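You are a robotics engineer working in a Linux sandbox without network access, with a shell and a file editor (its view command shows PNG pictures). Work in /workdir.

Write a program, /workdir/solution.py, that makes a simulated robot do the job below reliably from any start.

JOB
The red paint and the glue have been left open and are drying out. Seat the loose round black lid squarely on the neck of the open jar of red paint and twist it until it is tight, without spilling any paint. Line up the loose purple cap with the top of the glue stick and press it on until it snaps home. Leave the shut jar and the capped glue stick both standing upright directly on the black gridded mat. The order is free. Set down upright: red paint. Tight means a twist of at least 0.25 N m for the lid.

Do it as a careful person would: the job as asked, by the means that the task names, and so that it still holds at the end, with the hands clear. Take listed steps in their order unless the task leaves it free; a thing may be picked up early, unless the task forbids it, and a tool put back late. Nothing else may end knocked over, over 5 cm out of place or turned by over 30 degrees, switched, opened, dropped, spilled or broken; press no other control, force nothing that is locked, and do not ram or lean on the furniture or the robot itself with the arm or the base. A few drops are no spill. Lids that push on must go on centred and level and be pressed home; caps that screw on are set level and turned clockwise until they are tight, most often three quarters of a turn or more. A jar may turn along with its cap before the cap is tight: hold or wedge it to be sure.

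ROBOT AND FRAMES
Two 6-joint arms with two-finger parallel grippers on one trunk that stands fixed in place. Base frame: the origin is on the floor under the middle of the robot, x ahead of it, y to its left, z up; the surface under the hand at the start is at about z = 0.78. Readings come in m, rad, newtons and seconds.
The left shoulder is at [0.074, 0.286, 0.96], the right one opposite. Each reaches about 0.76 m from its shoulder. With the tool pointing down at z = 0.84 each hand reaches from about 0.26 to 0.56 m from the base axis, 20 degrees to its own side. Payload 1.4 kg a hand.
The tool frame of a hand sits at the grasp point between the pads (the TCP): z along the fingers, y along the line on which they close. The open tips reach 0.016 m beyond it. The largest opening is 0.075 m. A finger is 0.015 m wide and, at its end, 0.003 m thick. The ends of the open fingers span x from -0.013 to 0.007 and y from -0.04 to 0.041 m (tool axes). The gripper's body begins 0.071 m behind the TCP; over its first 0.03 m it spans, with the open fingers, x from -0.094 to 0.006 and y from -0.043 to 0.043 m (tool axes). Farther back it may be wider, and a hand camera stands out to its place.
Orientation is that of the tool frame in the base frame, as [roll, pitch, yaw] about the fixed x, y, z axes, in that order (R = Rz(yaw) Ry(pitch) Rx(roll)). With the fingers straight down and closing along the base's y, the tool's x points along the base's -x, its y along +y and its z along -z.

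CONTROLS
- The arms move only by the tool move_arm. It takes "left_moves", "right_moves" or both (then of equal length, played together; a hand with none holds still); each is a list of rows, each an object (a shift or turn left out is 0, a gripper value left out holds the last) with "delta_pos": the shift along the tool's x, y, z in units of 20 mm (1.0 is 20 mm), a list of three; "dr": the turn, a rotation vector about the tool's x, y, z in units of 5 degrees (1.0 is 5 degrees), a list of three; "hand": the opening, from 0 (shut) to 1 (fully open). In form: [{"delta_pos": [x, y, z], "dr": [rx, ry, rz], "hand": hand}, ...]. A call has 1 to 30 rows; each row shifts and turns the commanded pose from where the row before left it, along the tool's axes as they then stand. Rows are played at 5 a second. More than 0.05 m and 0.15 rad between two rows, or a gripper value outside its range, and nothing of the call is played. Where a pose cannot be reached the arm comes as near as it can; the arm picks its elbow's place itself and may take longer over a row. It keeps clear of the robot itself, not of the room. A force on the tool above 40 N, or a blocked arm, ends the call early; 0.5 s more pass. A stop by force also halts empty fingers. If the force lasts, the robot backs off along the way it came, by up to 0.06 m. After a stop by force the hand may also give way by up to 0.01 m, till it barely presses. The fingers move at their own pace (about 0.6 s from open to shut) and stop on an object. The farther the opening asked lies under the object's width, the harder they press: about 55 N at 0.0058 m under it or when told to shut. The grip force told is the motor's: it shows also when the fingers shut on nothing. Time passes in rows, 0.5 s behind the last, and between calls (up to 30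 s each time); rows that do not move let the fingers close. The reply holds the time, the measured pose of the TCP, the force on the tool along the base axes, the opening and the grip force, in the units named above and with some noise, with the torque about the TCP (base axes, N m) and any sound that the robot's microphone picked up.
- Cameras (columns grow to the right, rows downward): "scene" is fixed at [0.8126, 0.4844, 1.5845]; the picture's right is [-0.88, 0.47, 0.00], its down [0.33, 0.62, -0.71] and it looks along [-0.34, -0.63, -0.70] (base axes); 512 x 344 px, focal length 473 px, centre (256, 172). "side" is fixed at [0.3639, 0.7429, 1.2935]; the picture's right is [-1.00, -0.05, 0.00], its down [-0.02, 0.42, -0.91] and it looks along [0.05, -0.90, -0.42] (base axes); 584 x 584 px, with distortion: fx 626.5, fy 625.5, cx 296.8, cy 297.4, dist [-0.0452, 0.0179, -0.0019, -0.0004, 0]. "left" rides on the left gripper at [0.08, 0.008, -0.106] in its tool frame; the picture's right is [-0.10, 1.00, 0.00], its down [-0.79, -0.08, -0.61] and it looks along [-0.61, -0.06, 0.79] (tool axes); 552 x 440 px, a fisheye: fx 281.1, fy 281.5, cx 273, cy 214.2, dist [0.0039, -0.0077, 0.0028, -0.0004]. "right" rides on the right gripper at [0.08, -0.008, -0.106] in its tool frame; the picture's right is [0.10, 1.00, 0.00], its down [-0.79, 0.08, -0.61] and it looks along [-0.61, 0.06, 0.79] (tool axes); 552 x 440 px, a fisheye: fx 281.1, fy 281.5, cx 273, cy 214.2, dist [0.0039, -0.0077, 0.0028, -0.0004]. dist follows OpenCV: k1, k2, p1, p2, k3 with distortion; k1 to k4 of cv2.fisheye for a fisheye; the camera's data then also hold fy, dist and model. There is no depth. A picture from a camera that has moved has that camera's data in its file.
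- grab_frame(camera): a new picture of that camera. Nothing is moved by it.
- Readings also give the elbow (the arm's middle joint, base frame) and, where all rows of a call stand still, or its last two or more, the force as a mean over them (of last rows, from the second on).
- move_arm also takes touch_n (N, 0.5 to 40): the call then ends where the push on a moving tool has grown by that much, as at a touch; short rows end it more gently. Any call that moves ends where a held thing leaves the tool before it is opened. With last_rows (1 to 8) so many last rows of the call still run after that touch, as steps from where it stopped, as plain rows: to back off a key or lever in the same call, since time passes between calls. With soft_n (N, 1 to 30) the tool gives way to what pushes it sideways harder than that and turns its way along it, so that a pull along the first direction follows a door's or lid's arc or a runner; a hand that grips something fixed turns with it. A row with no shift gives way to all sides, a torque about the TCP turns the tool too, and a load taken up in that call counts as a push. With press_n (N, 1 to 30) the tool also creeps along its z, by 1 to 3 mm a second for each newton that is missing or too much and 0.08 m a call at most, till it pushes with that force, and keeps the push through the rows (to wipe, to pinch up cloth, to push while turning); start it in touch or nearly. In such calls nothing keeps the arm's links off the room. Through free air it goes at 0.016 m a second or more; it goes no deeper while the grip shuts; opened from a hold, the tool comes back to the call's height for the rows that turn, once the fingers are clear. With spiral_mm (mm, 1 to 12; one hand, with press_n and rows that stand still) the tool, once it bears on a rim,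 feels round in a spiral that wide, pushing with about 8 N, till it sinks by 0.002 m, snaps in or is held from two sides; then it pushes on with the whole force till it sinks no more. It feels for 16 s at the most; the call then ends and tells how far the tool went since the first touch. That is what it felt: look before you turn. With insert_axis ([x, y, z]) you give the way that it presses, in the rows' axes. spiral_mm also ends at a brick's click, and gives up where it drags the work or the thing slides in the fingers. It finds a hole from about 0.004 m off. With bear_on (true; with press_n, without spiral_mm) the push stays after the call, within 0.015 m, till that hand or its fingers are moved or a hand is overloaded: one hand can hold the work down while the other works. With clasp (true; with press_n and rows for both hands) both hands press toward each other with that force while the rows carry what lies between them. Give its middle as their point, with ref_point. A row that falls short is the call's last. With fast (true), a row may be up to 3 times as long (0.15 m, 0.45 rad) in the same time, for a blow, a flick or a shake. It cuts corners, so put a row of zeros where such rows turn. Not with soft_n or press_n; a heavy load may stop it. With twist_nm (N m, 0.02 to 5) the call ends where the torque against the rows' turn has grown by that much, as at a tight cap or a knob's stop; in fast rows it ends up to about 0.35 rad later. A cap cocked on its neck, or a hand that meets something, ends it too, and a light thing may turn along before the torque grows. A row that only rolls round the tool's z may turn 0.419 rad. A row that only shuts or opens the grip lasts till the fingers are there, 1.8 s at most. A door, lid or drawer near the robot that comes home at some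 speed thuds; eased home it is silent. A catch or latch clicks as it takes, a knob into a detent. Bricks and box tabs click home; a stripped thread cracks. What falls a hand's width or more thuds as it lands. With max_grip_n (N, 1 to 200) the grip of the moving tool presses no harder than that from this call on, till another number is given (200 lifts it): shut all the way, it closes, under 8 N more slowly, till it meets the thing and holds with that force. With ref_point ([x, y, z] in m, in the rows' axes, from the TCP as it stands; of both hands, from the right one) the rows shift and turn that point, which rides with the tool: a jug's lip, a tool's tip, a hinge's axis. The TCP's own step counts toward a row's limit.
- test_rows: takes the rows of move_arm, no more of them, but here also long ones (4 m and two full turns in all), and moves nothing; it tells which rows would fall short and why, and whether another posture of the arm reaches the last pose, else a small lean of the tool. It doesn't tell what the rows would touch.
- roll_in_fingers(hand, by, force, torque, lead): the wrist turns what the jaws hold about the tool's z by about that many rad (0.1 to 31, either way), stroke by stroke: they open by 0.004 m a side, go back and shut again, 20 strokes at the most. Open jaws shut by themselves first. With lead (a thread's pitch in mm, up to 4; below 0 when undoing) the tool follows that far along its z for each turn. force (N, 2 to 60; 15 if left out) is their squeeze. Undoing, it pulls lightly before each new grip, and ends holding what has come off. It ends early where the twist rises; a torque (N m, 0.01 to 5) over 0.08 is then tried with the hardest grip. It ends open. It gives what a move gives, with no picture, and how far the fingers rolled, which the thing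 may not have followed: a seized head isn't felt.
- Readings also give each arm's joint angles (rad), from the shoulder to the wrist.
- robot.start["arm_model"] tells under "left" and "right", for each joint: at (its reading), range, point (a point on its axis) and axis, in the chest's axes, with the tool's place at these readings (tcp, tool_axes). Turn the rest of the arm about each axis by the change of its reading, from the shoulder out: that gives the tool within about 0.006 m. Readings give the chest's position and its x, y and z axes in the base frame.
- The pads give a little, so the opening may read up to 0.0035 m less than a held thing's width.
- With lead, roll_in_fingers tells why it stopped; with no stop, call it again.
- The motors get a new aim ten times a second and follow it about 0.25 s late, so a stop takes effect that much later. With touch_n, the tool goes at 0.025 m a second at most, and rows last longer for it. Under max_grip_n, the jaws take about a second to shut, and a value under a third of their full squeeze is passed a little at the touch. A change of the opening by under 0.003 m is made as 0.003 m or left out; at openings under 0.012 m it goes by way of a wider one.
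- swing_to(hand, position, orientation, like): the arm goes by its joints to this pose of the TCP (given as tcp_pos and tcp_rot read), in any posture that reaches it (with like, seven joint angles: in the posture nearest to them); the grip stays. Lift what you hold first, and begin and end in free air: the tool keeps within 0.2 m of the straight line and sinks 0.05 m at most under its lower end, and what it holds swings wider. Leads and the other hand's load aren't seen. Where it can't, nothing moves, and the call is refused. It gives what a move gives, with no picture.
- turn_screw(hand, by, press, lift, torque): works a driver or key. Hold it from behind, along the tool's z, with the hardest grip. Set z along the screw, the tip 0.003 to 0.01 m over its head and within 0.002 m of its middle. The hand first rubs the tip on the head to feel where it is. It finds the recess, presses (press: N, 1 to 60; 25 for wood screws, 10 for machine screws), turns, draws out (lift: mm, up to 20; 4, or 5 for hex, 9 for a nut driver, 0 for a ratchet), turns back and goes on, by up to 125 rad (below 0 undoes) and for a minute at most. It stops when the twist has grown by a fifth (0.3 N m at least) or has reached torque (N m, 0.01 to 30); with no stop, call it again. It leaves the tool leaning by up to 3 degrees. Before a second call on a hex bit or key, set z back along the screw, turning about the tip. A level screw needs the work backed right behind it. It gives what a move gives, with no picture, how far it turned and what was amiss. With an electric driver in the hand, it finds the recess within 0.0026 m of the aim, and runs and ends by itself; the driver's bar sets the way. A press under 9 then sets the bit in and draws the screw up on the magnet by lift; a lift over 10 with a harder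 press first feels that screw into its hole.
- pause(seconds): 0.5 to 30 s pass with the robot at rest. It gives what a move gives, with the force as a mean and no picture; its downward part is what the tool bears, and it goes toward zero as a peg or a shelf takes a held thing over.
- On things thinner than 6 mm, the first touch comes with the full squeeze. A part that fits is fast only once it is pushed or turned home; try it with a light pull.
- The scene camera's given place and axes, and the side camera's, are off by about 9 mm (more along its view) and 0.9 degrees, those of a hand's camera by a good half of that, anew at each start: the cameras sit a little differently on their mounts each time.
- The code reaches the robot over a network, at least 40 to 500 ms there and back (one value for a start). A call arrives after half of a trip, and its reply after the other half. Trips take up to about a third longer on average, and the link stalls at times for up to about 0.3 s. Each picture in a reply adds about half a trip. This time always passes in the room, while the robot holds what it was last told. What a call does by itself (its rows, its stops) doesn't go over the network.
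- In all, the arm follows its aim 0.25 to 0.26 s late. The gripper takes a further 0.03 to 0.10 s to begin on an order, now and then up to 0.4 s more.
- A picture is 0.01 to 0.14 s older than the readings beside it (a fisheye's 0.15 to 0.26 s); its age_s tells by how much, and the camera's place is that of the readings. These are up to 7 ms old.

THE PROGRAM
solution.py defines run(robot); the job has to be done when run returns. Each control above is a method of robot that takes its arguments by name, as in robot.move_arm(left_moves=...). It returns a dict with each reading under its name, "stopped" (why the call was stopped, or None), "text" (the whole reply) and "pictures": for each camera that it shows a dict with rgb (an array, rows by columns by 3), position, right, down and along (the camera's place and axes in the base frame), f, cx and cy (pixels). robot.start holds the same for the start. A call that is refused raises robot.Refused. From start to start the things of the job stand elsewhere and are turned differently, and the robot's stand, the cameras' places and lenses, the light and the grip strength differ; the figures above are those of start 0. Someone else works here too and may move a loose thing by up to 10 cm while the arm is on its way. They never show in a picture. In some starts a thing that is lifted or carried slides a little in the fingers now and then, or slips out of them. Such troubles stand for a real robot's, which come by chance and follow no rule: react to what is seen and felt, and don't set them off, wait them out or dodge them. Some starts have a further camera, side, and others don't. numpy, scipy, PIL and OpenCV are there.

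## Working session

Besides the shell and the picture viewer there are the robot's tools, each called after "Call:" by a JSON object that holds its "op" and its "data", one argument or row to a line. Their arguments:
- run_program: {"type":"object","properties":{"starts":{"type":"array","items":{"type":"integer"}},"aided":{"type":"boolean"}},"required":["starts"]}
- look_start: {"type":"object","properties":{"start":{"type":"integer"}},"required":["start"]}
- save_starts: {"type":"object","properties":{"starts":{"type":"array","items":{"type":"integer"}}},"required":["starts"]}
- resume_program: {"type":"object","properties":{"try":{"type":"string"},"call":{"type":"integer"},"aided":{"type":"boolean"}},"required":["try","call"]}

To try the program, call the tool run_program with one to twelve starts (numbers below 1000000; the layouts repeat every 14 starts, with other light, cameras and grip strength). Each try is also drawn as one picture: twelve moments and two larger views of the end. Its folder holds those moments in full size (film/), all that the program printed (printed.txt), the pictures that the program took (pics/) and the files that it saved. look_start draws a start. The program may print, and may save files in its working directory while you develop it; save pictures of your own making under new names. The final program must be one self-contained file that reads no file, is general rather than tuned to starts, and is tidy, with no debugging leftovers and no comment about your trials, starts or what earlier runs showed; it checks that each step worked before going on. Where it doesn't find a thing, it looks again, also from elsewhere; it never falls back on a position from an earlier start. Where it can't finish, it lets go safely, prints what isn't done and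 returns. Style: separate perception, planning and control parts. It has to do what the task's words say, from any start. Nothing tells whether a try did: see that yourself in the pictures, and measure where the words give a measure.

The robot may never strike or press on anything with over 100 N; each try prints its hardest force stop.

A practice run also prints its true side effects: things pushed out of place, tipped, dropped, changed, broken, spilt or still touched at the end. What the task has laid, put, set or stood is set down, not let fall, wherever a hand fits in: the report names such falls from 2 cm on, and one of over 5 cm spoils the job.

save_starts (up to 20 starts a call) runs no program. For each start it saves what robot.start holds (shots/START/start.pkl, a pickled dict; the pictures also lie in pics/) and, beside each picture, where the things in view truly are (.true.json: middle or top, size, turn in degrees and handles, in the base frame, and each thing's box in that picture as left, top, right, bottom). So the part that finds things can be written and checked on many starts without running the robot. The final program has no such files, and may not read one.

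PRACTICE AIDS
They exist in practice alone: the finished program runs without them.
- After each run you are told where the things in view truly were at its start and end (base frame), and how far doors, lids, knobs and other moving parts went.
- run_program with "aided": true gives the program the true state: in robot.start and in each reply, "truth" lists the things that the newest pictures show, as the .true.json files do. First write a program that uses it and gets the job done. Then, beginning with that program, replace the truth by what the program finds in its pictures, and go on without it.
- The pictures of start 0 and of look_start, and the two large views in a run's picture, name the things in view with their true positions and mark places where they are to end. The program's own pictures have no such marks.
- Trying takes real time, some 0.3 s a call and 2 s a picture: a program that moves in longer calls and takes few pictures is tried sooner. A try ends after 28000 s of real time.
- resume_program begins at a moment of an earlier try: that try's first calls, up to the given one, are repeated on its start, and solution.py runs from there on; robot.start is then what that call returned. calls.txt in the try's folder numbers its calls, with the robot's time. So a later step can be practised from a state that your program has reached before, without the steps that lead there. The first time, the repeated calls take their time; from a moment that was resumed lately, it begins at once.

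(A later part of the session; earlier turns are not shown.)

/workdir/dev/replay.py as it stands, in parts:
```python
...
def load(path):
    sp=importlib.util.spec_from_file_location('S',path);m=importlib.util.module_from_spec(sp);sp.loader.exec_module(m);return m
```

Call:
{"op": "run_program", "data": {
  "starts": [5,6,7,8,9,10],
  "aided": true
}}

```text
start 5: the program ran to its end; ended at 134 s after 79 calls; force stops 0; side effects: paint red/cap is still touched; picture: runs/018_start5/film.png
truly, at the start (base frame, m): brick red paint jar middle [0.426, 0.023, 0.809], turned -143.0 degrees; glass craft mat top [0.695, -0.1, 0.786], turned -90.0 degrees; glue stick middle [0.364, -0.158, 0.82], turned -145.0 degrees; glue stick cap middle [0.43, -0.25, 0.793], turned -90.0 degrees; brown crayon twist knob middle [0.547, -0.244, 0.794], turned to 1260.0 degrees (shut 0.0, open 1260.0); brown crayon middle [0.579, -0.204, 0.794], turned -129.0 degrees; blank grey board middle [0.565, 0.38, 0.781], turned -93.0 degrees; lid middle [0.43, 0.1, 0.786], turned -90.0 degrees; paste spreader middle [0.575, 0.5, 0.784], turned -12.0 degrees; brown crayon stick middle [0.613, -0.162, 0.794], slid to 0.028 (shut 0.0, open 0.028); glazed brick panel middle [0.575, 0.23, 0.782], turned -85.0 degrees; blank grey board middle [0.655, 0.385, 0.781], turned -86.0 degrees; wet paste panel middle [0.57, -0.425, 0.782], turned -96.0 degrees
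truly, at the end (base frame, m): brick red paint jar middle [0.426, 0.023, 0.809], turned -143.0 degrees; glass craft mat top [0.695, -0.1, 0.786], turned -90.0 degrees; glue stick middle [0.568, -0.29, 0.826], turned -167.0 degrees; lid middle [0.428, 0.1, 0.804], turned -90.0 degrees; glazed brick panel middle [0.575, 0.23, 0.782], turned -85.0 degrees; backing board middle [0.67, 0.245, 0.781], turned -94.0 degrees; glue stick cap middle [0.568, -0.29, 0.862], turned -96.0 degrees; blank grey board middle [0.565, 0.38, 0.781], turned -93.0 degrees; brown crayon twist knob middle [0.547, -0.244, 0.794], turned to 1260.0 degrees (shut 0.0, open 1260.0); brown crayon stick middle [0.613, -0.162, 0.794], slid to 0.028 (shut 0.0, open 0.028); brown crayon middle [0.579, -0.204, 0.794], turned -129.0 degrees; glass craft mat middle [0.695, -0.1, 0.783], turned -90.0 degrees; blank grey board middle [0.655, 0.385, 0.781], turned -86.0 degrees; ruined brick wall panel middle [0.713, -0.145, 0.79], turned -104.0 degrees; white crayon twist knob middle [0.757, 0.296, 0.791], turned to 630.0 degrees (shut 0.0, open 1260.0); weathered brick panel middle [0.815, 0.06, 0.788], turned -86.0 degrees
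truly, parts that move: brown crayon twist knob turns from 0 (shut) to 1260 (open) degrees: 1260 at the start, 1260 to 1260 on the way, 1260 at the end; brown crayon stick slides from 0 (shut) to 28 (open) mm: 28 at the start, 28 to 28 on the way, 28 at the end; white crayon twist knob turns from 0 (shut) to 1260 (open) degrees: 630 at the start, 630 to 630 on the way, 630 at the end; black crayon twist knob turns from 0 (shut) to 1260 (open) degrees: 630 at the start, 630 to 630 on the way, 630 at the end
3 e[ 1.3  2.4 -1.2] t0/0 | stick +148/80/87/100 e[-0.5  0.8  0. ] t0/0 | lid +36/100/88/79 e[0.6 2.3 0.1] t0/0
  settle 2 [ 1.5 -0.6 -3.1] -> [ 0.  -0.8 -0.9  0.3  0.2 -0.2]
> 56 take right glue stick
  look 60 r lock 2.0/275/0.53/1 0.2s | jar +84/56/83/100 e[ 0.6  2.2 -1.2] t0/0 | stick* 85>85 e[-0.7  0.3 -0.1] t1/1 | lid +36/97/91/81 e[-0.1  2.3  0.1] t0/0
> 60 bring right [ 0.59 -0.3   0.8 ] 0.000 0.349
> 62 set_down right [ 0.59 -0.3   0.79] 0.000 0.349
  look 63 r lock 2.1/573/0.54/1 0.1s | jar | stick* 83>86 e[ 0.7  0.2 -0.5] t0/1 | lid
> 65 release right
  look 68 r lock 2.0/757/0.64/1 0.1s | jar | stick +132/87/96/100 e[-0.9  0.2  1.4] t0/0 | lid
> 68 seat_lid
> 68 mate lid paint jar 0.052 0.663
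> 68 find paint jar lid
  = 68 transfer (left 0.454 -1.275 [0.45 0.01 0.83] -0.635) 0.1s
> 69 reach left lid 0.011 -1.275 0.454 0.067
  look 71 l lock 4.0/388/0.61/1 0.2s | jar +101/61/64/98 e[ 1.2 -1.8 -2.3] t0/0 | stick -9/41/56/23 | lid +92/87/98/100 e[ 1.1 -0.2 -0.2] t0/0
  look 73 l lock 2.6/205/0.53/1 0.3s | jar -92/64/60/92 +32/32/79/77 e[  9.8 -68.7  -1.2] t0/0 | stick | lid +97/76/99/100 e[1.  0.  0.1] t0/0
  settle 2 [ 0.3  1.4 -3.8] -> [-0.4  0.7  0.2  0.1  0.1 -0.1]
> 75 take left lid
  look 79 l lock 2.2/296/0.60/1 0.4s | jar -18/23/79/63 -19/24/78/60 e[  25.5 -131.2   -0.2] t0/0 | stick | lid* 52>54 e[ 1.4 -0.1 -1.1] t0/0
> 79 bring left [ 0.47 -0.12  0.85] 0.029 0.454
Traceback (most recent call last):
  File "solution.py", line 1556, in run
    try: _f(R)
         ~~^^^
  File "solution.py", line 1470, in run
    Job(robot, mat).run()
    ~~~~~~~~~~~~~~~~~~~^^
  File "solution.py", line 1461, in run
    self.seat_lid()
    ~~~~~~~~~~~~~^^
  File "solution.py", line 1508, in g
    t=time.process_time();r=f(s,*a,**k)
                            ~^^^^^^^^^^
  File "solution.py", line 1383, in seat_lid
    plan = self.mate(lid, jar, LID_START, RUN_DOWN_SWEEP)
  File "solution.py", line 1508, in g
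    t=time.process_time();r=f(s,*a,**k)
                            ~^^^^^^^^^^
  File "solution.py", line 1349, in mate
    self.bring(arm, base.point(rim + 0.016), plan.put + sweep, plan.tilt)
    ~~~~~~~~~~^^^^^^^^^^^^^^^^^^^^^^^^^^^^^^^^^^^^^^^^^^^^^^^^^^^^^^^^^^^
  File "solution.py", line 1508, in g
    t=time.process_time();r=f(s,*a,**k)
                            ~^^^^^^^^^^
  File "solution.py", line 1304, in bring
    raise Setback(f"there is no clear way for the {arm.load.name}")
<run_path>.Setback: there is no clear way for the lid

END 79

start 6: the program ran to its end; ended at 352 s after 195 calls; force stops 0; side effects: none; picture: runs/018_start6/film.png
truly, at the start (base frame, m): brick red paint jar middle [0.412, 0.118, 0.809], turned -66.0 degrees; glass craft mat top [0.745, 0.0, 0.786], turned -90.0 degrees; glue stick middle [0.451, 0.011, 0.82], turned 53.0 degrees; lid middle [0.48, 0.2, 0.786], turned -90.0 degrees; glue stick cap middle [0.48, -0.15, 0.793], turned -90.0 degrees; brown crayon twist knob middle [0.597, -0.144, 0.794], turned to 1260.0 degrees (shut 0.0, open 1260.0); brown crayon middle [0.629, -0.104, 0.794], turned -129.0 degrees; glazed brick panel middle [0.625, 0.33, 0.782], turned -85.0 degrees
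truly, at the end (base frame, m): brick red paint jar middle [0.639, 0.064, 0.815], turned -113.0 degrees; glass craft mat top [0.745, 0.0, 0.786], turned -90.0 degrees; glue stick middle [0.614, 0.168, 0.826], turned 77.0 degrees; brown crayon twist knob middle [0.597, -0.144, 0.794], turned to 1260.0 degrees (shut 0.0, open 1260.0); blank grey board middle [0.615, 0.48, 0.781], turned -93.0 degrees; brown crayon middle [0.629, -0.104, 0.794], turned -129.0 degrees; glazed brick panel middle [0.625, 0.33, 0.782], turned -85.0 degrees; glue stick cap middle [0.614, 0.168, 0.862], turned -47.0 degrees; wet paste panel middle [0.62, -0.325, 0.782], turned -96.0 degrees; brown crayon stick middle [0.663, -0.062, 0.794], slid to 0.028 (shut 0.0, open 0.028); paste spreader middle [0.625, 0.6, 0.784], turned -12.0 degrees; lid middle [0.639, 0.064, 0.841], turned -26.0 degrees; blank grey board middle [0.705, 0.485, 0.781], turned -86.0 degrees; brown crayon cap middle [0.73, -0.19, 0.806], turned -90.0 degrees; backing board middle [0.72, 0.345, 0.781], turned -94.0 degrees
truly, parts that move: brown crayon twist knob turns from 0 (shut) to 1260 (open) degrees: 1260 at the start, 1260 to 1260 on the way, 1260 at the end; brown crayon stick slides from 0 (shut) to 28 (open) mm: 28 at the start, 28 to 28 on the way, 28 at the end; white crayon twist knob turns from 0 (shut) to 1260 (open) degrees: 630 at the start, 630 to 630 on the way, 630 at the end
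23 release left
  settle 5 [1.  0.7 4.1] -> [-0.4 -0.4 -0.6 -0.   0.3 -0.2]
> 130 take left lid
  bear 133 28.0 z 40.6 [-0.8  0.6 25.9] [ 0.17  0.24 -0.02]
  bear 135 0 z 45.7 [-4.1  2.   1.9] [ 0.06  0.06 -0.02]
  look 136 l lock 2.0/353/0.55/1 0.2s | jar +53/61/66/39 e[ 1.   1.3 -0. ] t0/0 | stick +82/85/94/85 e[ 0.3 -0.4  0.1] t0/0 | lid* 42>75 SLIP [-0.4  0.4  3.1 -6.  -3.  -0. ] e[-0.4  4.2  1.2] t7/0
> 136 release left
  look 139 l lock 2.0/429/0.59/1 0.1s | jar +115/75/85/100 e[0.7 1.8 0.3] t0/0 | stick +86/84/92/100 e[-0.  -0.1  0.5] t0/0
> 139 tighten
> 139 find paint jar
> 139 reach left paint jar 0.024 1.047 -0.646 0.075
  look 142 l lock 2.3/359/0.80/1 0.1s | jar +107/85/94/100 e[0.9 1.  0.2] t0/0 | stick
  look 144 l lock 2.2/171/0.94/1 0.1s | jar +84/85/95/100 e[ 1.2  0.8 -0.3] t0/0 | stick
  settle 2 [ 0.4 -3.7 -3.7] -> [ 0.6  0.   0.4 -0.2 -0.  -0. ]
> 147 reach right paint jar 0.058 1.361 1.065 0.067
  look 149 r lock 2.5/91/0.44/1 0.1s | jar +119/42/87/100 e[-0.8  2.4 -1.2] t0/0 | stick +78/78/93/100 e[-0.4 -0.5  0.9] t0/0
  look 151 r lock 2.4/0/0.00/0 0.1s | jar +145/40/88/100 e[-0.   4.7 -0.4] t1/0 | stick +74/65/92/100 e[0.7 1.4 1.8] t0/0
  settle 7 [ 1.6  3.6 -3.9] -> [-1.7 -1.5 -3.1 -0.4  0.3  0.1]
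  = 168 twist 0.689 0.0s
  look 175 l lock 2.1/300/0.84/1 0.1s | jar +118/98/93/100 e[0.7 0.6 0.5] t0/0 | stick
> 175 find paint jar
> 175 move paint jar ((2.165 [0.62 0.08 0.79]) (2.361 [0.62 0.04 0.79]) (2.671 [0.66 0.1  0.79]) (2.791 [0.62 0.   0.79]) (2.989 [0.69 0.13 0.79]) (3.054 [0.7  0.2  0.79]))
  = 175 transfer (left 0.768 -0.483 [0.62 0.08 0.79] -0.374) 0.1s
> 175 reach left paint jar 0.058 -0.483 0.768 0.067
  look 178 l lock 2.2/209/0.37/0 0.1s | jar +129/66/76/100 e[-1.9  0.9 -4.2] t1/0 | stick +73/79/93/100 e[ 2.4 -0.  -5.5] t0/0
  look 180 l lock 2.2/110/0.31/0 0.1s | jar +118/40/69/100 e[-1.1 -0.1 -3. ] t3/0 | stick +69/72/93/98 e[-0.4 -0.4 -3.5] t1/0
  settle 2 [ 1.8 -0.9  0.5] -> [ 0.6 -0.1  0.5 -0.1 -0.   0.1]
> 182 take left paint jar
  look 186 l lock 2.2/164/0.36/0 0.2s | jar* 72>113 e[-0.9  1.5 -2.6] t1/1 | stick +76/77/93/100 e[ 2.1  0.4 -3.1] t1/0
> 186 bring left [0.62 0.08 0.8 ] -0.374 0.768
> 187 set_down left [0.62 0.08 0.79] -0.374 0.768
  look 188 l lock 2.0/518/0.44/1 0.2s | jar* 91>119 e[-0.2  1.   0.4] t1/3 | stick +160/80/88/100 e[ 1.   0.1 -0.5] t0/0
> 190 release left
  look 193 l lock 2.0/596/0.47/1 0.2s | jar +99/49/82/100 e[-1.2  1.2  0.4] t0/0 | stick +132/78/87/100 e[-0.4 -0.3  0.9] t0/0
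END 195

start 7: the program ran to its end; ended at 21 s after 8 calls; force stops 0; side effects: none; picture: runs/018_start7/film.png
truly, at the start (base frame, m): brick red paint jar middle [0.329, -0.081, 0.809], turned 20.0 degrees; glass craft mat top [0.645, -0.1, 0.786], turned -90.0 degrees; glue stick middle [0.406, -0.114, 0.82], turned 60.0 degrees; glue stick cap middle [0.38, -0.25, 0.793], turned -90.0 degrees; lid middle [0.38, 0.1, 0.786], turned -90.0 degrees; brown crayon twist knob middle [0.497, -0.244, 0.794], turned to 1260.0 degrees (shut 0.0, open 1260.0); brown crayon middle [0.529, -0.204, 0.794], turned -129.0 degrees; brown crayon stick middle [0.563, -0.162, 0.794], slid to 0.028 (shut 0.0, open 0.028); glazed brick panel middle [0.525, 0.23, 0.782], turned -85.0 degrees; wet paste panel middle [0.52, -0.425, 0.782], turned -96.0 degrees; brown crayon cap middle [0.63, -0.29, 0.806], turned -90.0 degrees; glass craft mat middle [0.645, -0.1, 0.783], turned -90.0 degrees; ruined brick wall panel middle [0.663, -0.145, 0.79], turned -104.0 degrees
truly, at the end (base frame, m): brick red paint jar middle [0.329, -0.081, 0.809], turned 20.0 degrees; glass craft mat top [0.645, -0.1, 0.786], turned -90.0 degrees; glue stick middle [0.406, -0.114, 0.82], turned 60.0 degrees; lid middle [0.38, 0.1, 0.786], turned -90.0 degrees; glue stick cap middle [0.38, -0.25, 0.793], turned -90.0 degrees; brown crayon twist knob middle [0.497, -0.244, 0.794], turned to 1260.0 degrees (shut 0.0, open 1260.0); brown crayon middle [0.529, -0.204, 0.794], turned -129.0 degrees; brown crayon stick middle [0.563, -0.162, 0.794], slid to 0.028 (shut 0.0, open 0.028); glazed brick panel middle [0.525, 0.23, 0.782], turned -85.0 degrees; glass craft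 mat middle [0.645, -0.1, 0.783], turned -90.0 degrees; brown crayon cap middle [0.63, -0.29, 0.806], turned -90.0 degrees; ruined brick wall panel middle [0.663, -0.145, 0.79], turned -104.0 degrees; backing board middle [0.62, 0.245, 0.781], turned -94.0 degrees; wet paste panel middle [0.52, -0.425, 0.782], turned -96.0 degrees; blank grey board middle [0.515, 0.38, 0.781], turned -93.0 degrees; weathered brick panel middle [0.765, 0.06, 0.788], turned -86.0 degrees
truly, parts that move: brown crayon twist knob turns from 0 (shut) to 1260 (open) degrees: 1260 at the start, 1260 to 1260 on the way, 1260 at the end; brown crayon stick slides from 0 (shut) to 28 (open) mm: 28 at the start, 28 to 28 on the way, 28 at the end; white crayon twist knob turns from 0 (shut) to 1260 (open) degrees: 630 at the start, 630 to 630 on the way, 630 at the end
> 0 calibrate
  look 3 l lock 47.1/756/0.72/1 0.6s | jar? | stick? -12/13/60/100 -13/15/65/100 | lid? -16/35/75/100 -17/21/87/100 | cap? -13/34/60/100 -10/28/50/100
  look 5 l lock 4.1/609/0.46/1 0.5s | jar? | stick +91/73/66/77 e[-6.5  0.3 -0.4] t0/0 | lid? -13/29/50/100 -15/34/51/100 | cap?
  look 7 l lock 3.0/359/0.34/0 0.5s | jar +120/81/81/100 e[-9.6  1.5  1.7] t1/0 | stick? -31/58/50/67 -7/8/65/100 | lid +54/76/97/99 e[-9.9  1.3  1.8] t0/0 | cap? -21/70/59/100 -14/44/52/100
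   !! 8 move_arm None ['the left forearm leant on something, up to 4 N']
Traceback (most recent call last):
  File "solution.py", line 1556, in run
    try: _f(R)
         ~~^^^
  File "solution.py", line 1470, in run
    Job(robot, mat).run()
    ~~~~~~~~~~~~~~~~~~~^^
  File "solution.py", line 1458, in run
    self.calibrate()
    ~~~~~~~~~~~~~~^^
  File "solution.py", line 1508, in g
    t=time.process_time();r=f(s,*a,**k)
                            ~^^^^^^^^^^
  File "solution.py", line 1241, in calibrate
    self.view(arm, edge + ahead, middle + arm.side * aside, TABLE_Z + height, arm.side * turn)
    ~~~~~~~~~^^^^^^^^^^^^^^^^^^^^^^^^^^^^^^^^^^^^^^^^^^^^^^^^^^^^^^^^^^^^^^^^^^^^^^^^^^^^^^^^^
  File "solution.py", line 1232, in view
    self.go(arm, q)
    ~~~~~~~^^^^^^^^
  File "solution.py", line 1202, in go
    arm.travel(way, opening)
    ~~~~~~~~~~^^^^^^^^^^^^^^
  File "solution.py", line 1130, in travel
    self.follow(path[1:], opening, still=2)
    ~~~~~~~~~~~^^^^^^^^^^^^^^^^^^^^^^^^^^^^
  File "solution.py", line 1119, in follow
    self.play(commands + commands[-1:] * still, opening)
    ~~~~~~~~~^^^^^^^^^^^^^^^^^^^^^^^^^^^^^^^^^^^^^^^^^^^
  File "solution.py", line 1110, in play
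    raise Setback(f"the {self.hand} arm stopped: {self.reply['stopped'] or 'out of reach'}")
<run_path>.Setback: the left arm stopped: out of reach

END 8

start 8: the program ran to its end; ended at 420 s after 231 calls; force stops 0; side effects: none; picture: runs/018_start8/film.png
truly, at the start (base frame, m): brick red paint jar middle [0.357, 0.055, 0.809], turned -69.0 degrees; glass craft mat top [0.695, -0.05, 0.786], turned -90.0 degrees; glue stick middle [0.349, -0.133, 0.82], turned -13.0 degrees; glue stick cap middle [0.43, -0.2, 0.793], turned -90.0 degrees; lid middle [0.43, 0.15, 0.786], turned -90.0 degrees; brown crayon twist knob middle [0.547, -0.194, 0.794], turned to 1260.0 degrees (shut 0.0, open 1260.0); brown crayon middle [0.579, -0.154, 0.794], turned -129.0 degrees; brown crayon stick middle [0.613, -0.112, 0.794], slid to 0.028 (shut 0.0, open 0.028); wet paste panel middle [0.57, -0.375, 0.782], turned -96.0 degrees; glazed brick panel middle [0.575, 0.28, 0.782], turned -85.0 degrees; brown crayon cap middle [0.68, -0.24, 0.806], turned -90.0 degrees
truly, at the end (base frame, m): brick red paint jar middle [0.586, 0.13, 0.815], turned -96.0 degrees; glass craft mat top [0.695, -0.05, 0.786], turned -90.0 degrees; glue stick middle [0.571, -0.248, 0.826], turned -36.0 degrees; glue stick cap middle [0.571, -0.248, 0.862], turned -98.0 degrees; brown crayon twist knob middle [0.547, -0.194, 0.794], turned to 1260.0 degrees (shut 0.0, open 1260.0); blank grey board middle [0.565, 0.43, 0.781], turned -93.0 degrees; brown crayon middle [0.579, -0.154, 0.794], turned -129.0 degrees; brown crayon stick middle [0.613, -0.112, 0.794], slid to 0.028 (shut 0.0, open 0.028); paste spreader middle [0.575, 0.55, 0.784], turned -12.0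 degrees; glazed brick panel middle [0.575, 0.28, 0.782], turned -85.0 degrees; blank grey board middle [0.655, 0.435, 0.781], turned -86.0 degrees; wet paste panel middle [0.57, -0.375, 0.782], turned -96.0 degrees; brown crayon cap middle [0.68, -0.24, 0.806], turned -90.0 degrees; lid middle [0.586, 0.13, 0.841], turned -8.0 degrees; backing board middle [0.67, 0.295, 0.781], turned -94.0 degrees; glass craft mat middle [0.695, -0.05, 0.783], turned -90.0 degrees
truly, parts that move: brown crayon twist knob turns from 0 (shut) to 1260 (open) degrees: 1260 at the start, 1260 to 1260 on the way, 1260 at the end; brown crayon stick slides from 0 (shut) to 28 (open) mm: 28 at the start, 28 to 28 on the way, 28 at the end; white crayon twist knob turns from 0 (shut) to 1260 (open) degrees: 630 at the start, 630 to 630 on the way, 630 at the end; heat tool switch slides from 0 (shut) to 14 (open) mm: -0 at the start, -0 to -0 on the way, -0 at the end; black crayon twist knob turns from 0 (shut) to 1260 (open) degrees: 630 at the start, 630 to 630 on the way, 630 at the end
bear 152 0 z 48.8 [-0.2  0.9  2.3] [0.03 0.04 0.  ]
  look 153 l lock 2.2/335/0.51/1 0.2s | jar +88/70/81/43 e[0.5 1.7 0.1] t0/1 | stick | lid* 67>68 e[0.4 1.9 0.3] t0/1
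> 153 release left
  settle 6 [ 1.9 -0.4  1.6] -> [-0.1 -0.2 -0.   0.1 -0.  -0.1]
> 161 take left lid
  bear 164 28.0 z 44.0 [-1.6  1.3 25.5] [ 0.07  0.17 -0.07]
  bear 166 0 z 48.3 [0.9 0.1 3.2] [ 0.02  0.08 -0.02]
  look 167 l lock 2.1/329/0.51/1 0.2s | jar +85/65/65/43 e[0.8 1.1 0.2] t0/0 | stick | lid* 55>57 e[0.7 0.8 0.5] t0/0
> 167 release left
  look 170 l lock 2.1/430/0.54/1 0.1s | jar +109/71/85/100 e[1.2 1.1 0.1] t0/0 | stick
> 170 tighten
> 170 find paint jar
> 170 reach left paint jar 0.024 0.873 -0.646 0.075
  look 173 l lock 2.5/240/0.76/1 0.1s | jar +105/81/93/100 e[ 0.1 -1.1  0.3] t0/0 | stick
  look 175 l lock 2.3/107/0.93/1 0.1s | jar +71/78/93/100 e[-0.4 -0.9  0.5] t0/0 | stick
  settle 4 [-0.8 -2.  -2.4] -> [-0.1  0.8  0.7  0.   0.3 -0. ]
> 180 reach right paint jar 0.058 1.187 1.065 0.067
  look 182 r lock 2.4/145/0.55/1 0.1s | jar +118/42/88/100 e[ 1.2  4.6 -1.9] t0/0 | stick
  look 184 r lock 2.3/35/0.35/0 0.1s | jar +137/36/87/100 e[ 0.4  5.5 -0.3] t1/0 | stick
  settle 7 [ 1.   3.8 -3.5] -> [-2.  -0.8 -2.4 -0.4  0.5 -0. ]
  = 201 twist 0.704 0.0s
  look 208 l lock 2.2/201/0.78/1 0.1s | jar +115/97/93/100 e[ 0.3 -0.2  0.3] t0/0 | stick
> 208 find paint jar
> 208 move paint jar ((1.731 [0.58 0.12 0.79]) (1.825 [0.58 0.08 0.79]) (1.977 [0.58 0.04 0.79]) (2.020 [ 0.58 -0.05  0.79]) (2.143 [ 0.58 -0.01  0.79]) (2.198 [0.61 0.1  0.79]))
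  = 208 transfer (left 0.559 -0.734 [0.58 0.12 0.79] -0.333) 0.1s
> 208 reach left paint jar 0.058 -0.734 0.559 0.067
  look 211 l lock 2.2/183/0.27/0 0.1s | jar +147/77/80/100 e[-1.9  2.4 -4.6] t1/0 | stick +48/74/76/100 e[ 3.1 -3.5 -5.8] t0/0
  look 213 l lock 2.2/261/0.52/1 0.2s | jar +173/73/81/100 e[-0.1  0.6 -1.1] t1/0 | stick +41/64/72/100 e[ 3.7 -5.4 -0.5] t0/0
  settle 5 [ 1.2 -0.7 -0.5] -> [-0.   0.6  0.4 -0.  -0.   0.1]
> 218 take left paint jar
  look 222 l lock 2.0/325/0.53/1 0.2s | jar* 124>126 e[-0.6  1.2 -0.8] t0/1 | stick +47/71/78/100 e[ 3.6 -5.3 -0.8] t0/0
> 222 bring left [0.58 0.12 0.8 ] -0.333 0.559
> 224 set_down left [0.58 0.12 0.79] -0.333 0.559
  look 225 l lock 2.0/525/0.49/1 0.2s | jar* 98>106 e[ 0.2 -0.  -0.8] t1/1 | stick +43/61/81/100 e[ 2.2 -5.9 -1.9] t0/0
> 227 release left
  look 230 l lock 2.0/626/0.55/1 0.2s | jar +80/40/86/100 e[-1.1  0.7  0.3] t0/0 | stick +39/57/80/100 e[ 1.6 -3.  -1.1] t0/0
END 231

start 9: the program ran to its end; ended at 104 s after 53 calls; force stops 1, the hardest at 40 N; side effects: glue stick/cap is still touched; picture: runs/018_start9/film.png
truly, at the start (base frame, m): brick red paint jar middle [0.45, 0.078, 0.809], turned 96.0 degrees; glass craft mat top [0.695, -0.05, 0.786], turned -90.0 degrees; glue stick middle [0.473, -0.186, 0.82], turned -60.0 degrees; glue stick cap middle [0.43, -0.2, 0.793], turned -90.0 degrees; brown crayon twist knob middle [0.547, -0.194, 0.794], turned to 1260.0 degrees (shut 0.0, open 1260.0); brown crayon middle [0.579, -0.154, 0.794], turned -129.0 degrees; blank grey board middle [0.565, 0.43, 0.781], turned -93.0 degrees; brown crayon stick middle [0.613, -0.112, 0.794], slid to 0.028 (shut 0.0, open 0.028); lid middle [0.43, 0.15, 0.786], turned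 -90.0 degrees; paste spreader middle [0.575, 0.55, 0.784], turned -12.0 degrees; glazed brick panel middle [0.575, 0.28, 0.782], turned -85.0 degrees; wet paste panel middle [0.57, -0.375, 0.782], turned -96.0 degrees; brown crayon cap middle [0.68, -0.24, 0.806], turned -90.0 degrees
truly, at the end (base frame, m): brick red paint jar middle [0.45, 0.078, 0.809], turned 96.0 degrees; glass craft mat top [0.695, -0.05, 0.786], turned -90.0 degrees; glue stick middle [0.477, -0.185, 0.82], turned -61.0 degrees; glue stick cap middle [0.475, -0.185, 0.856], turned -91.0 degrees; brown crayon twist knob middle [0.547, -0.194, 0.794], turned to 1260.0 degrees (shut 0.0, open 1260.0); brown crayon middle [0.579, -0.154, 0.794], turned -129.0 degrees; brown crayon stick middle [0.613, -0.112, 0.794], slid to 0.028 (shut 0.0, open 0.028); brown crayon cap middle [0.68, -0.24, 0.806], turned -90.0 degrees; wet paste panel middle [0.57, -0.375, 0.782], turned -96.0 degrees; ruined brick wall panel middle [0.713, -0.095, 0.79], turned -104.0 degrees; glass craft mat middle [0.695, -0.05, 0.783], turned -90.0 degrees; blank grey board middle [0.565, 0.43, 0.781], turned -93.0 degrees; lid middle [0.43, 0.15, 0.786], turned -90.0 degrees; powdered panel middle [0.75, -0.38, 0.782], turned -82.0 degrees; paste spreader middle [0.575, 0.55, 0.784], turned -12.0 degrees; glazed brick panel middle [0.575, 0.28, 0.782], turned -85.0 degrees
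truly, parts that move: brown crayon twist knob turns from 0 (shut) to 1260 (open) degrees: 1260 at the start, 1260 to 1260 on the way, 1260 at the end; brown crayon stick slides from 0 (shut) to 28 (open) mm: 28 at the start, 28 to 28 on the way, 28 at the end; white crayon twist knob turns from 0 (shut) to 1260 (open) degrees: 630 at the start, 630 to 630 on the way, 630 at the end; black crayon twist knob turns from 0 (shut) to 1260 (open) degrees: 630 at the start, 630 to 630 on the way, 630 at the end
0 e[ 0.4  1.9 -1.3] t0/0 | stick +115/75/91/100 e[-0.5 -0.2  0.5] t0/0 | lid? -17/94/89/69 -14/16/87/100 | cap* 26>44 e[ 1.8  0.6 -1.6] t0/0
  settle 0 [ 0.3 -0.1 -0.2] -> [ 0.3 -0.1 -0.2 -0.1  0.   0.1]
  look 38 r lock 2.2/560/0.56/1 0.3s | jar +79/60/82/100 e[ 0.5  2.2 -1.3] t0/0 | stick +121/81/89/97 e[-0.1 -0.   0. ] t0/0 | lid? -16/18/87/100 -26/37/89/98 | cap* 25>40 e[ 2.   0.4 -1.6] t0/0
  settle 7 [0.4 0.2 0.2] -> [-0.3 -0.1  0.9  0.1 -0.  -0.1]
  look 48 r lock 2.1/507/0.56/1 0.3s | jar +81/60/84/100 e[ 0.5  2.8 -1.3] t0/0 | stick +102/84/91/79 e[-0.3 -0.   0.2] t0/0 | lid? -20/22/86/100 -15/21/87/100 | cap* 15>30 e[ 1.8  0.4 -1.9] t0/1
  bear 49 8 z 69.2 [0.9 0.6 8.5] [ 0.03 -0.04  0.06]
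  bear 50 13 z 67.8 [ 0.4 -0.8 11.5] [ 0.01 -0.05 -0.02]
  bear 51 18 z 66.3 [ 0.6  0.4 15.8] [ 0.09 -0.11  0.03]
  bear 52 24 z 62.6 [ 0.6  0.5 22.3] [ 0.05 -0.21  0.01]
   !! 53 move_arm stopped in row 6 (right hand): the force on the tool passed its limit at 40 N (the readings are from after the stop); the commanded pose is now the measured one ['heard: snap', 'stops so far: 1, the hardest at 40 N', 'stopped in row 6 (right hand): the force on the tool passed its limit at 40 N (the readings are from after the stop); the commanded pose is now the measured one']
Traceback (most recent call last):
  File "solution.py", line 1556, in run
    try: _f(R)
         ~~^^^
  File "solution.py", line 1470, in run
    Job(robot, mat).run()
    ~~~~~~~~~~~~~~~~~~~^^
  File "solution.py", line 1459, in run
    self.cap_glue()
    ~~~~~~~~~~~~~^^
  File "solution.py", line 1508, in g
    t=time.process_time();r=f(s,*a,**k)
                            ~^^^^^^^^^^
  File "solution.py", line 1369, in cap_glue
    arm.bear(force)
    ~~~~~~~~^^^^^^^
  File "solution.py", line 1548, in _bear
    _f(s,force,*a);print('  bear',len(_R[0].log),force,'z %.1f'%((s.load_pose[2,3]-TABLE_Z)*1e3),s.read('ft_force'),s.read('moment'))
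    ~~^^^^^^^^^^^^
  File "solution.py", line 1165, in bear
    self.play(list(np.linspace(self.command, goal, rows + 1)[1:]) + [goal] * 2)
    ~~~~~~~~~^^^^^^^^^^^^^^^^^^^^^^^^^^^^^^^^^^^^^^^^^^^^^^^^^^^^^^^^^^^^^^^^^^
  File "solution.py", line 1110, in play
    raise Setback(f"the {self.hand} arm stopped: {self.reply['stopped'] or 'out of reach'}")
<run_path>.Setback: the right arm stopped: stopped in row 6 (right hand): the force on the tool passed its limit at 40 N (the readings are from after the stop); the commanded pose is now the measured one

END 53

start 10: the program ran to its end; ended at 95 s after 51 calls; force stops 0; side effects: glue stick/cap is still touched; picture: runs/018_start10/film.png
truly, at the start (base frame, m): brick red paint jar middle [0.439, -0.016, 0.809], turned -107.0 degrees; glass craft mat top [0.695, 0.0, 0.786], turned -90.0 degrees; glue stick middle [0.479, -0.13, 0.82], turned -132.0 degrees; glue stick cap middle [0.43, -0.15, 0.793], turned -90.0 degrees; lid middle [0.43, 0.2, 0.786], turned -90.0 degrees; brown crayon twist knob middle [0.547, -0.144, 0.794], turned to 1260.0 degrees (shut 0.0, open 1260.0); brown crayon middle [0.579, -0.104, 0.794], turned -129.0 degrees; wet paste panel middle [0.57, -0.325, 0.782], turned -96.0 degrees; brown crayon stick middle [0.613, -0.062, 0.794], slid to 0.028 (shut 0.0, open 0.028); brown crayon cap middle [0.68, -0.19, 0.806], turned -90.0 degrees
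truly, at the end (base frame, m): brick red paint jar middle [0.439, -0.016, 0.809], turned -107.0 degrees; glass craft mat top [0.695, 0.0, 0.786], turned -90.0 degrees; glue stick middle [0.482, -0.129, 0.82], turned -132.0 degrees; glue stick cap middle [0.481, -0.13, 0.856], turned -91.0 degrees; brown crayon twist knob middle [0.547, -0.144, 0.794], turned to 1260.0 degrees (shut 0.0, open 1260.0); brown crayon middle [0.579, -0.104, 0.794], turned -129.0 degrees; brown crayon stick middle [0.613, -0.062, 0.794], slid to 0.028 (shut 0.0, open 0.028); brown crayon cap middle [0.68, -0.19, 0.806], turned -90.0 degrees; wet paste panel middle [0.57, -0.325, 0.782], turned -96.0 degrees; ruined brick wall panel middle [0.714, -0.045, 0.79], turned -104.0 degrees; glass craft mat middle [0.695, 0.0, 0.783], turned -90.0 degrees; blank grey board middle [0.565, 0.48, 0.781], turned -93.0 degrees; lid middle [0.43, 0.2, 0.786], turned -90.0 degrees; powdered panel middle [0.75, -0.33, 0.782], turned -82.0 degrees; glazed brick panel middle [0.575, 0.33, 0.782], turned -85.0 degrees; paste spreader middle [0.575, 0.6, 0.784], turned -12.0 degrees
truly, parts that move: brown crayon twist knob turns from 0 (shut) to 1260 (open) degrees: 1260 at the start, 1260 to 1260 on the way, 1260 at the end; brown crayon stick slides from 0 (shut) to 28 (open) mm: 28 at the start, 28 to 28 on the way, 28 at the end; white crayon twist knob turns from 0 (shut) to 1260 (open) degrees: 630 at the start, 630 to 630 on the way, 630 at the end
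0.454
  look 28 r lock 2.4/398/0.55/1 0.3s | jar +147/81/80/100 e[-13.4  -1.8  -0.3] t1/0 | stick +123/84/92/100 e[-12.8  -0.6  -0.6] t0/0 | lid +52/100/95/100 e[-13.7  -3.1   1.1] t0/0 | cap* 21>21 e[-14.1  -1.2  -0.1] t0/2
  settle 5 [0.8 0.  0.2] -> [ 0.1  0.1  0.5 -0.  -0.2  0. ]
  look 35 r lock 2.2/377/0.56/1 0.2s | jar +157/83/83/100 e[-13.6  -1.7  -0.4] t1/0 | stick +115/84/91/90 e[-12.8  -0.8  -0.6] t0/0 | lid +53/100/95/100 e[-13.9  -2.6   1. ] t0/0 | cap* 20>22 e[-14.4  -1.2  -0.5] t0/2
  settle 7 [-0.  -0.1  1.2] -> [ 0.9  0.1  1.  -0.1 -0.2 -0.1]
  look 45 r lock 2.1/324/0.52/1 0.2s | jar +149/76/83/100 e[-13.9  -1.9  -0.3] t1/0 | stick +107/87/94/76 e[-13.4  -0.8   0. ] t0/0 | lid +52/100/95/100 e[-14.2  -2.6   0.9] t0/0 | cap* 0>0 e[-14.3  -1.4   0. ] t0/2
  bear 46 8 z 70.7 [-1.5 -1.4  6.9] [ 0.05 -0.06 -0.01]
  bear 47 13 z 70.1 [-1.4 -0.5 12.7] [-0.01 -0.05  0.01]
  bear 48 18 z 69.1 [ 0.9  0.4 17.5] [ 0.02 -0.07 -0.04]
  bear 49 24 z 66.8 [ 0.  -0.1 23.3] [ 0.   -0.12 -0.02]
   !! 50 move_arm None ['heard: snap']
  bear 50 31 z 53.0 [ 1.6  1.8 25.3] [ 0.12 -0.48  0.  ]
   !! 51 move_arm stopped in row 6 (right hand): the arm was blocked; the commanded pose is now the measured one ['stops so far: 1', 'stopped in row 6 (right hand): the arm was blocked; the commanded pose is now the measured one']
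Traceback (most recent call last):
  File "solution.py", line 1556, in run
    try: _f(R)
         ~~^^^
  File "solution.py", line 1470, in run
    Job(robot, mat).run()
    ~~~~~~~~~~~~~~~~~~~^^
  File "solution.py", line 1459, in run
    self.cap_glue()
    ~~~~~~~~~~~~~^^
  File "solution.py", line 1508, in g
    t=time.process_time();r=f(s,*a,**k)
                            ~^^^^^^^^^^
  File "solution.py", line 1371, in cap_glue
    arm.bear(force + 3)
    ~~~~~~~~^^^^^^^^^^^
  File "solution.py", line 1548, in _bear
    _f(s,force,*a);print('  bear',len(_R[0].log),force,'z %.1f'%((s.load_pose[2,3]-TABLE_Z)*1e3),s.read('ft_force'),s.read('moment'))
    ~~^^^^^^^^^^^^
  File "solution.py", line 1165, in bear
    self.play(list(np.linspace(self.command, goal, rows + 1)[1:]) + [goal] * 2)
    ~~~~~~~~~^^^^^^^^^^^^^^^^^^^^^^^^^^^^^^^^^^^^^^^^^^^^^^^^^^^^^^^^^^^^^^^^^^
  File "solution.py", line 1110, in play
    raise Setback(f"the {self.hand} arm stopped: {self.reply['stopped'] or 'out of reach'}")
<run_path>.Setback: the right arm stopped: stopped in row 6 (right hand): the arm was blocked; the commanded pose is now the measured one

END 51
```

```bash
cd /workdir; for s in 5 6 8 9 10; do echo == $s; grep -n -A22 "> .* bring right" runs/018_start$s/printed.txt | head -24 | grep -E "bear|snap|bring|cap\*" | sed -E 's/\| jar[^|]*//; s/\| lid[^|]*//' | cut -c1-170; done; for s in 7 10; do head -9 runs/018_start$s/printed.txt | cut -c1-120; done; python3 - <<'E'
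import pickle
s,l=pickle.load(open('runs/018_start7/log.pkl','rb'))
print(l[-1][2]['text']);print(l[-2][2]['text'][:900])
E
```

```text
== 5
20:> 29 bring right [ 0.38 -0.17  0.88] 0.389 0.140
21-  look 31 r lock 2.5/330/0.73/1 0.2s | stick +90/87/86/85 e[-0.6  0.7  0.5] t0/0 | cap* 45>44 e[0.1 1.4 0.1] t1/0
23-  look 40 r lock 2.3/313/0.70/1 0.2s | stick +100/89/88/77 e[-0.6  0.2  0.7] t0/0 | cap* 40>38 e[-0.3  0.8 -0.2] t0/0
25-  look 43 r lock 2.2/284/0.71/1 0.2s | stick +88/85/89/63 e[-0.3  0.3  0.3] t0/0 | cap* 27>26 e[ 0.5  0.1 -1.1] t0/1
26-  bear 44 8 z 64.0 [0.3 0.8 2.3] [-0.03  0.05 -0.01]
27-   !! 45 move_arm None ['heard: snap']
28-  bear 45 13 z 60.6 [-0.4 -0.4  8.9] [-0.08  0.12 -0.01]
29-  bear 46 16 z 59.9 [ 0.8  0.6 15.9] [-0.14  0.27 -0.02]
30-  bear 47 0 z 62.3 [-2.3 -1.7 -0.1] [-0.04  0.    0.04]
42:> 60 bring right [ 0.59 -0.3   0.8 ] 0.000 0.349
== 6
20:> 28 bring right [0.43 0.02 0.88] 0.707 0.349
21-  look 30 r lock 2.2/596/0.61/1 0.2s | stick +111/85/92/99 e[-0.4  0.2  0.3] t0/0 | cap* 45>45 e[-0.4  0.2 -0. ] t0/0
23-  look 39 r lock 2.1/543/0.60/1 0.2s | stick +102/80/91/82 e[-0.6  0.1  0.8] t0/0 | cap* 42>50 e[-0.3  0.3 -0.2] t0/0
25-  look 45 r lock 2.0/498/0.58/1 0.2s | stick +89/81/92/69 e[-0.7 -0.3  1.1] t0/0 | cap* 32>32 e[ 0.6  0.5 -1. ] t0/0
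26-  bear 46 8 z 63.0 [-3.2 -1.2  4.2] [-0.02  0.02 -0.01]
27-   !! 47 move_arm None ['heard: snap']
28-  bear 47 13 z 59.6 [-1.8 -1.6 10.1] [ 0.03 -0.09 -0.01]
29-  bear 48 16 z 58.8 [ 0.9 -0.7 14.9] [-0.07  0.03  0.01]
30-  bear 49 0 z 62.5 [-1.  -1.5 -0.3] [ 0.05 -0.03  0.01]
42-> 65 bring left [0.6  0.18 0.8 ] -0.219 0.559
== 8
20:> 27 bring right [ 0.34 -0.15  0.88] 0.486 0.140
21-  look 29 r lock 2.5/343/0.63/1 0.2s | stick +96/88/87/88 e[-0.3 -0.2  0.1] t0/0 | cap* 45>45 e[ 0.2 -0.6 -0.1] t0/0
23-  look 38 r lock 2.2/335/0.65/1 0.2s | stick +98/88/86/78 e[-0.5 -0.1  0.2] t0/0 | cap* 42>42 e[-0.8 -0.5 -0.8] t0/0
25-  look 44 r lock 2.1/307/0.66/1 0.2s | stick +86/87/89/63 e[-0.2 -0.1  0.1] t0/0 | cap* 27>27 e[-0.3 -0.2 -0.5] t0/0
26-  bear 45 8 z 63.8 [-0.9 -0.2  2.4] [-0.02 -0.02  0.01]
27-   !! 46 move_arm None ['heard: snap']
28-  bear 46 13 z 62.1 [ 0.2  0.2 12.1] [ 0.05 -0.07  0.01]
29-  bear 47 16 z 61.9 [ 0.9  0.6 15.8] [ 0.08 -0.14 -0.05]
30-  bear 48 0 z 62.8 [0.1 0.9 0.8] [ 0.04 -0.03 -0.01]
42:> 60 bring right [ 0.57 -0.26  0.8 ] 0.078 0.454
== 9
20:> 34 bring right [ 0.48 -0.19  0.88] 0.253 0.559
21-  look 36 r lock 2.4/616/0.59/1 0.3s | stick +115/75/91/100 e[-0.5 -0.2  0.5] t0/0 | cap* 26>44 e[ 1.8  0.6 -1.6] t0/0
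23-  look 38 r lock 2.2/560/0.56/1 0.3s | stick +121/81/89/97 e[-0.1 -0.   0. ] t0/0 | cap* 25>40 e[ 2.   0.4 -1.6] t0/0
25-  look 48 r lock 2.1/507/0.56/1 0.3s | stick +102/84/91/79 e[-0.3 -0.   0.2] t0/0 | cap* 15>30 e[ 1.8  0.4 -1.9] t0/1
26-  bear 49 8 z 69.2 [0.9 0.6 8.5] [ 0.03 -0.04  0.06]
27-  bear 50 13 z 67.8 [ 0.4 -0.8 11.5] [ 0.01 -0.05 -0.02]
28-  bear 51 18 z 66.3 [ 0.6  0.4 15.8] [ 0.09 -0.11  0.03]
29-  bear 52 24 z 62.6 [ 0.6  0.5 22.3] [ 0.05 -0.21  0.01]
30-   !! 53 move_arm stopped in row 6 (right hand): the force on the tool passed its limit at 40 N (the readings are from after the stop); the commanded pose is now the m
== 10
20:> 26 bring right [ 0.47 -0.14  0.87] 0.374 0.454
21-  look 28 r lock 2.4/398/0.55/1 0.3s | stick +123/84/92/100 e[-12.8  -0.6  -0.6] t0/0 | cap* 21>21 e[-14.1  -1.2  -0.1] t0/2
23-  look 35 r lock 2.2/377/0.56/1 0.2s | stick +115/84/91/90 e[-12.8  -0.8  -0.6] t0/0 | cap* 20>22 e[-14.4  -1.2  -0.5] t0/2
25-  look 45 r lock 2.1/324/0.52/1 0.2s | stick +107/87/94/76 e[-13.4  -0.8   0. ] t0/0 | cap* 0>0 e[-14.3  -1.4   0. ] t0/2
26-  bear 46 8 z 70.7 [-1.5 -1.4  6.9] [ 0.05 -0.06 -0.01]
27-  bear 47 13 z 70.1 [-1.4 -0.5 12.7] [-0.01 -0.05  0.01]
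28-  bear 48 18 z 69.1 [ 0.9  0.4 17.5] [ 0.02 -0.07 -0.04]
29-  bear 49 24 z 66.8 [ 0.  -0.1 23.3] [ 0.   -0.12 -0.02]
30-   !! 50 move_arm None ['heard: snap']
31-  bear 50 31 z 53.0 [ 1.6  1.8 25.3] [ 0.12 -0.48  0.  ]
> 0 calibrate
  look 3 l lock 47.1/756/0.72/1 0.6s | jar? | stick? -12/13/60/100 -13/15/65/100 | lid? -16/35/75/100 -17/21/87/100 | ca
  look 5 l lock 4.1/609/0.46/1 0.5s | jar? | stick +91/73/66/77 e[-6.5  0.3 -0.4] t0/0 | lid? -13/29/50/100 -15/34/51/10
  look 7 l lock 3.0/359/0.34/0 0.5s | jar +120/81/81/100 e[-9.6  1.5  1.7] t1/0 | stick? -31/58/50/67 -7/8/65/100 | lid 
   !! 8 move_arm None ['the left forearm leant on something, up to 4 N']
Traceback (most recent call last):
  File "solution.py", line 1556, in run
    try: _f(R)
         ~~^^^
> 0 calibrate
  look 3 l lock 47.8/813/0.76/1 0.6s | jar +57/68/75/55 e[ 0.6  0.7 -1.1] t0/0 | stick? -8/9/56/100 -10/12/50/100 | lid?
  look 5 l lock 3.9/777/0.69/1 0.4s | jar -42/76/86/30 | stick +92/76/76/100 e[ 0.4 -0.5 -0.8] t0/0 | lid? -14/40/87/100
  look 7 l lock 3.0/403/0.66/1 0.3s | jar +97/66/64/100 e[ 0.6 -0.2 -2.1] t0/0 | stick -18/47/50/54 | lid +44/88/98/80 e
  look 9 l lock 3.0/295/0.78/1 0.2s | jar +38/46/65/64 e[-0.1  0.9 -0.2] t0/0 | stick | lid +64/100/98/100 e[ 0.6  0.3 -
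  look 12 r lock 47.8/867/0.78/1 0.3s | jar +62/93/95/30 e[ 0.  -0.8  0.1] t0/0 | stick | lid | cap?
  look 14 r lock 3.7/829/0.76/1 0.2s | jar | stick +66/90/91/57 e[ 0.1  0.  -0.3] t0/0 | lid | cap?
  look 16 r lock 3.0/323/0.73/1 0.2s | jar +122/79/82/100 e[-0.8 -1.3  1. ] t0/0 | stick +98/88/92/100 e[-0.2 -0.6  0.7]
  look 18 r lock 3.3/182/0.51/1 0.1s | jar +75/59/77/100 e[-11.3  -1.7   0.2] t0/0 | stick | lid | cap +41/87/87/100 e[-Traceback (most recent call last):
  File "<stdin>", line 2, in <module>
FileNotFoundError: [Errno 2] No such file or directory: 'runs/018_start7/log.pkl'
```

View /workdir/runs/018_start7/film.png

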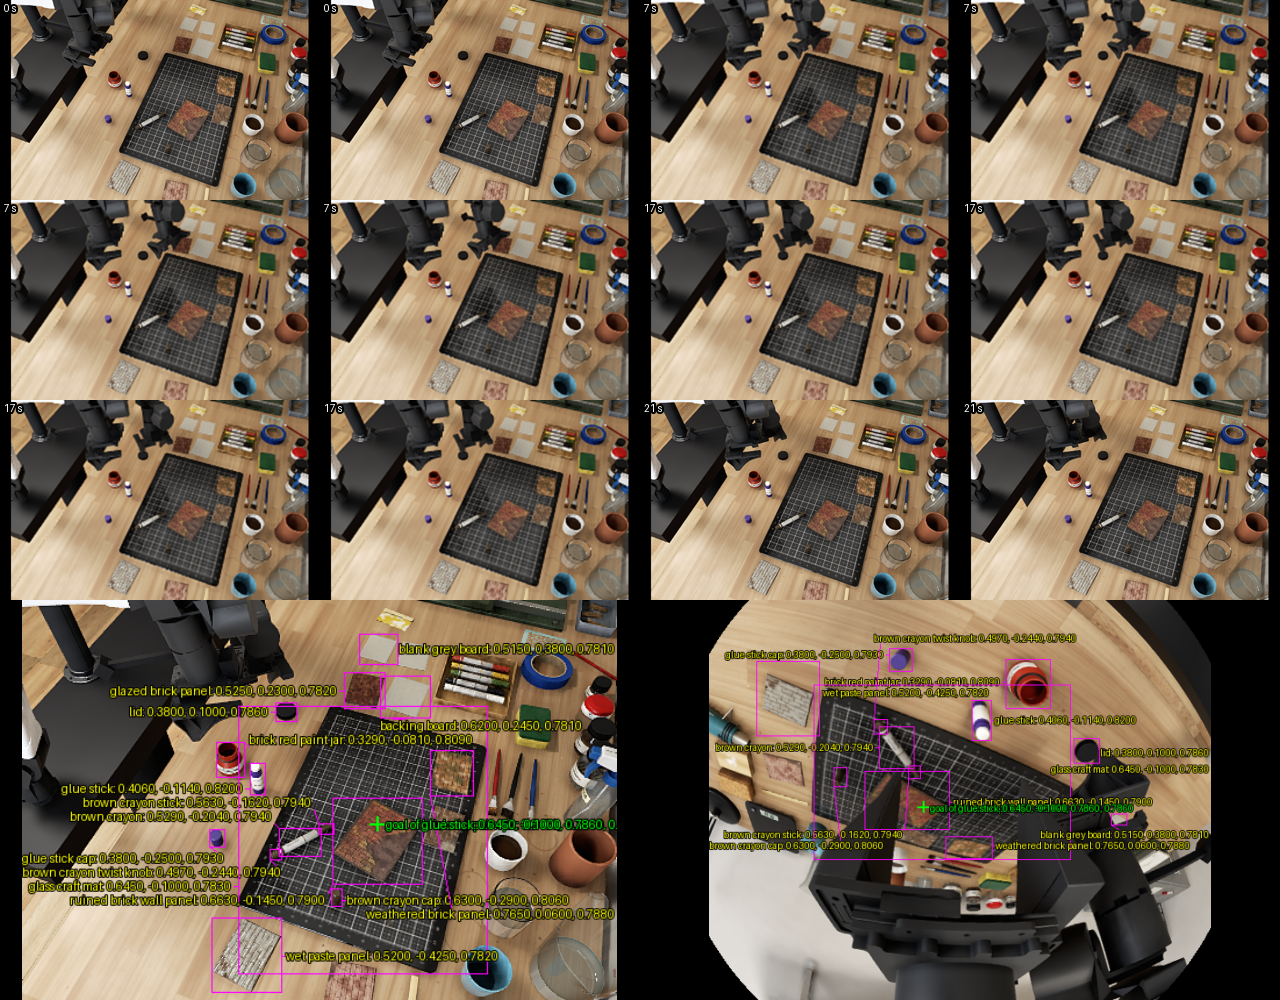

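```bash
cd /workdir; ls runs/018_start9 runs/018_start9/pics | head -30; cat runs/018_start9/pics/$(ls runs/018_start9/pics | grep json | sed -n 8p); head -8 runs/018_start9/calls.txt | cut -c1-300
```

```text
runs/018_start9:
calls.txt
film
film.png
pics
printed.txt
solution.py

runs/018_start9/pics:
000_left.json
000_left.png
000_right.json
000_right.png
000_scene.json
000_scene.png
000_side.json
000_side.png
005_left.json
005_left.png
008_left.json
008_left.png
010_left.json
010_left.png
013_left.json
013_left.png
017_right.json
017_right.png
020_right.json
020_right.png
022_right.json
{"position": [0.3128, 0.1102, 1.0476], "right": [0.7167, 0.6972, -0.0157], "down": [0.5204, -0.5197, 0.6775], "along": [0.4642, -0.4937, -0.7354], "f": 281.1, "cx": 273.0, "cy": 214.2, "fy": 281.5, "dist": [0.0039, -0.0077, 0.0028, -0.0004], "model": "fisheye", "age_s": 0.157}1 2.7 s move_arm
2 9.6 s move_arm
3 11.6 s move_arm
4 11.9 s grab_frame
5 15.2 s move_arm
6 15.5 s grab_frame
7 19.5 s move_arm
8 19.8 s grab_frame
```

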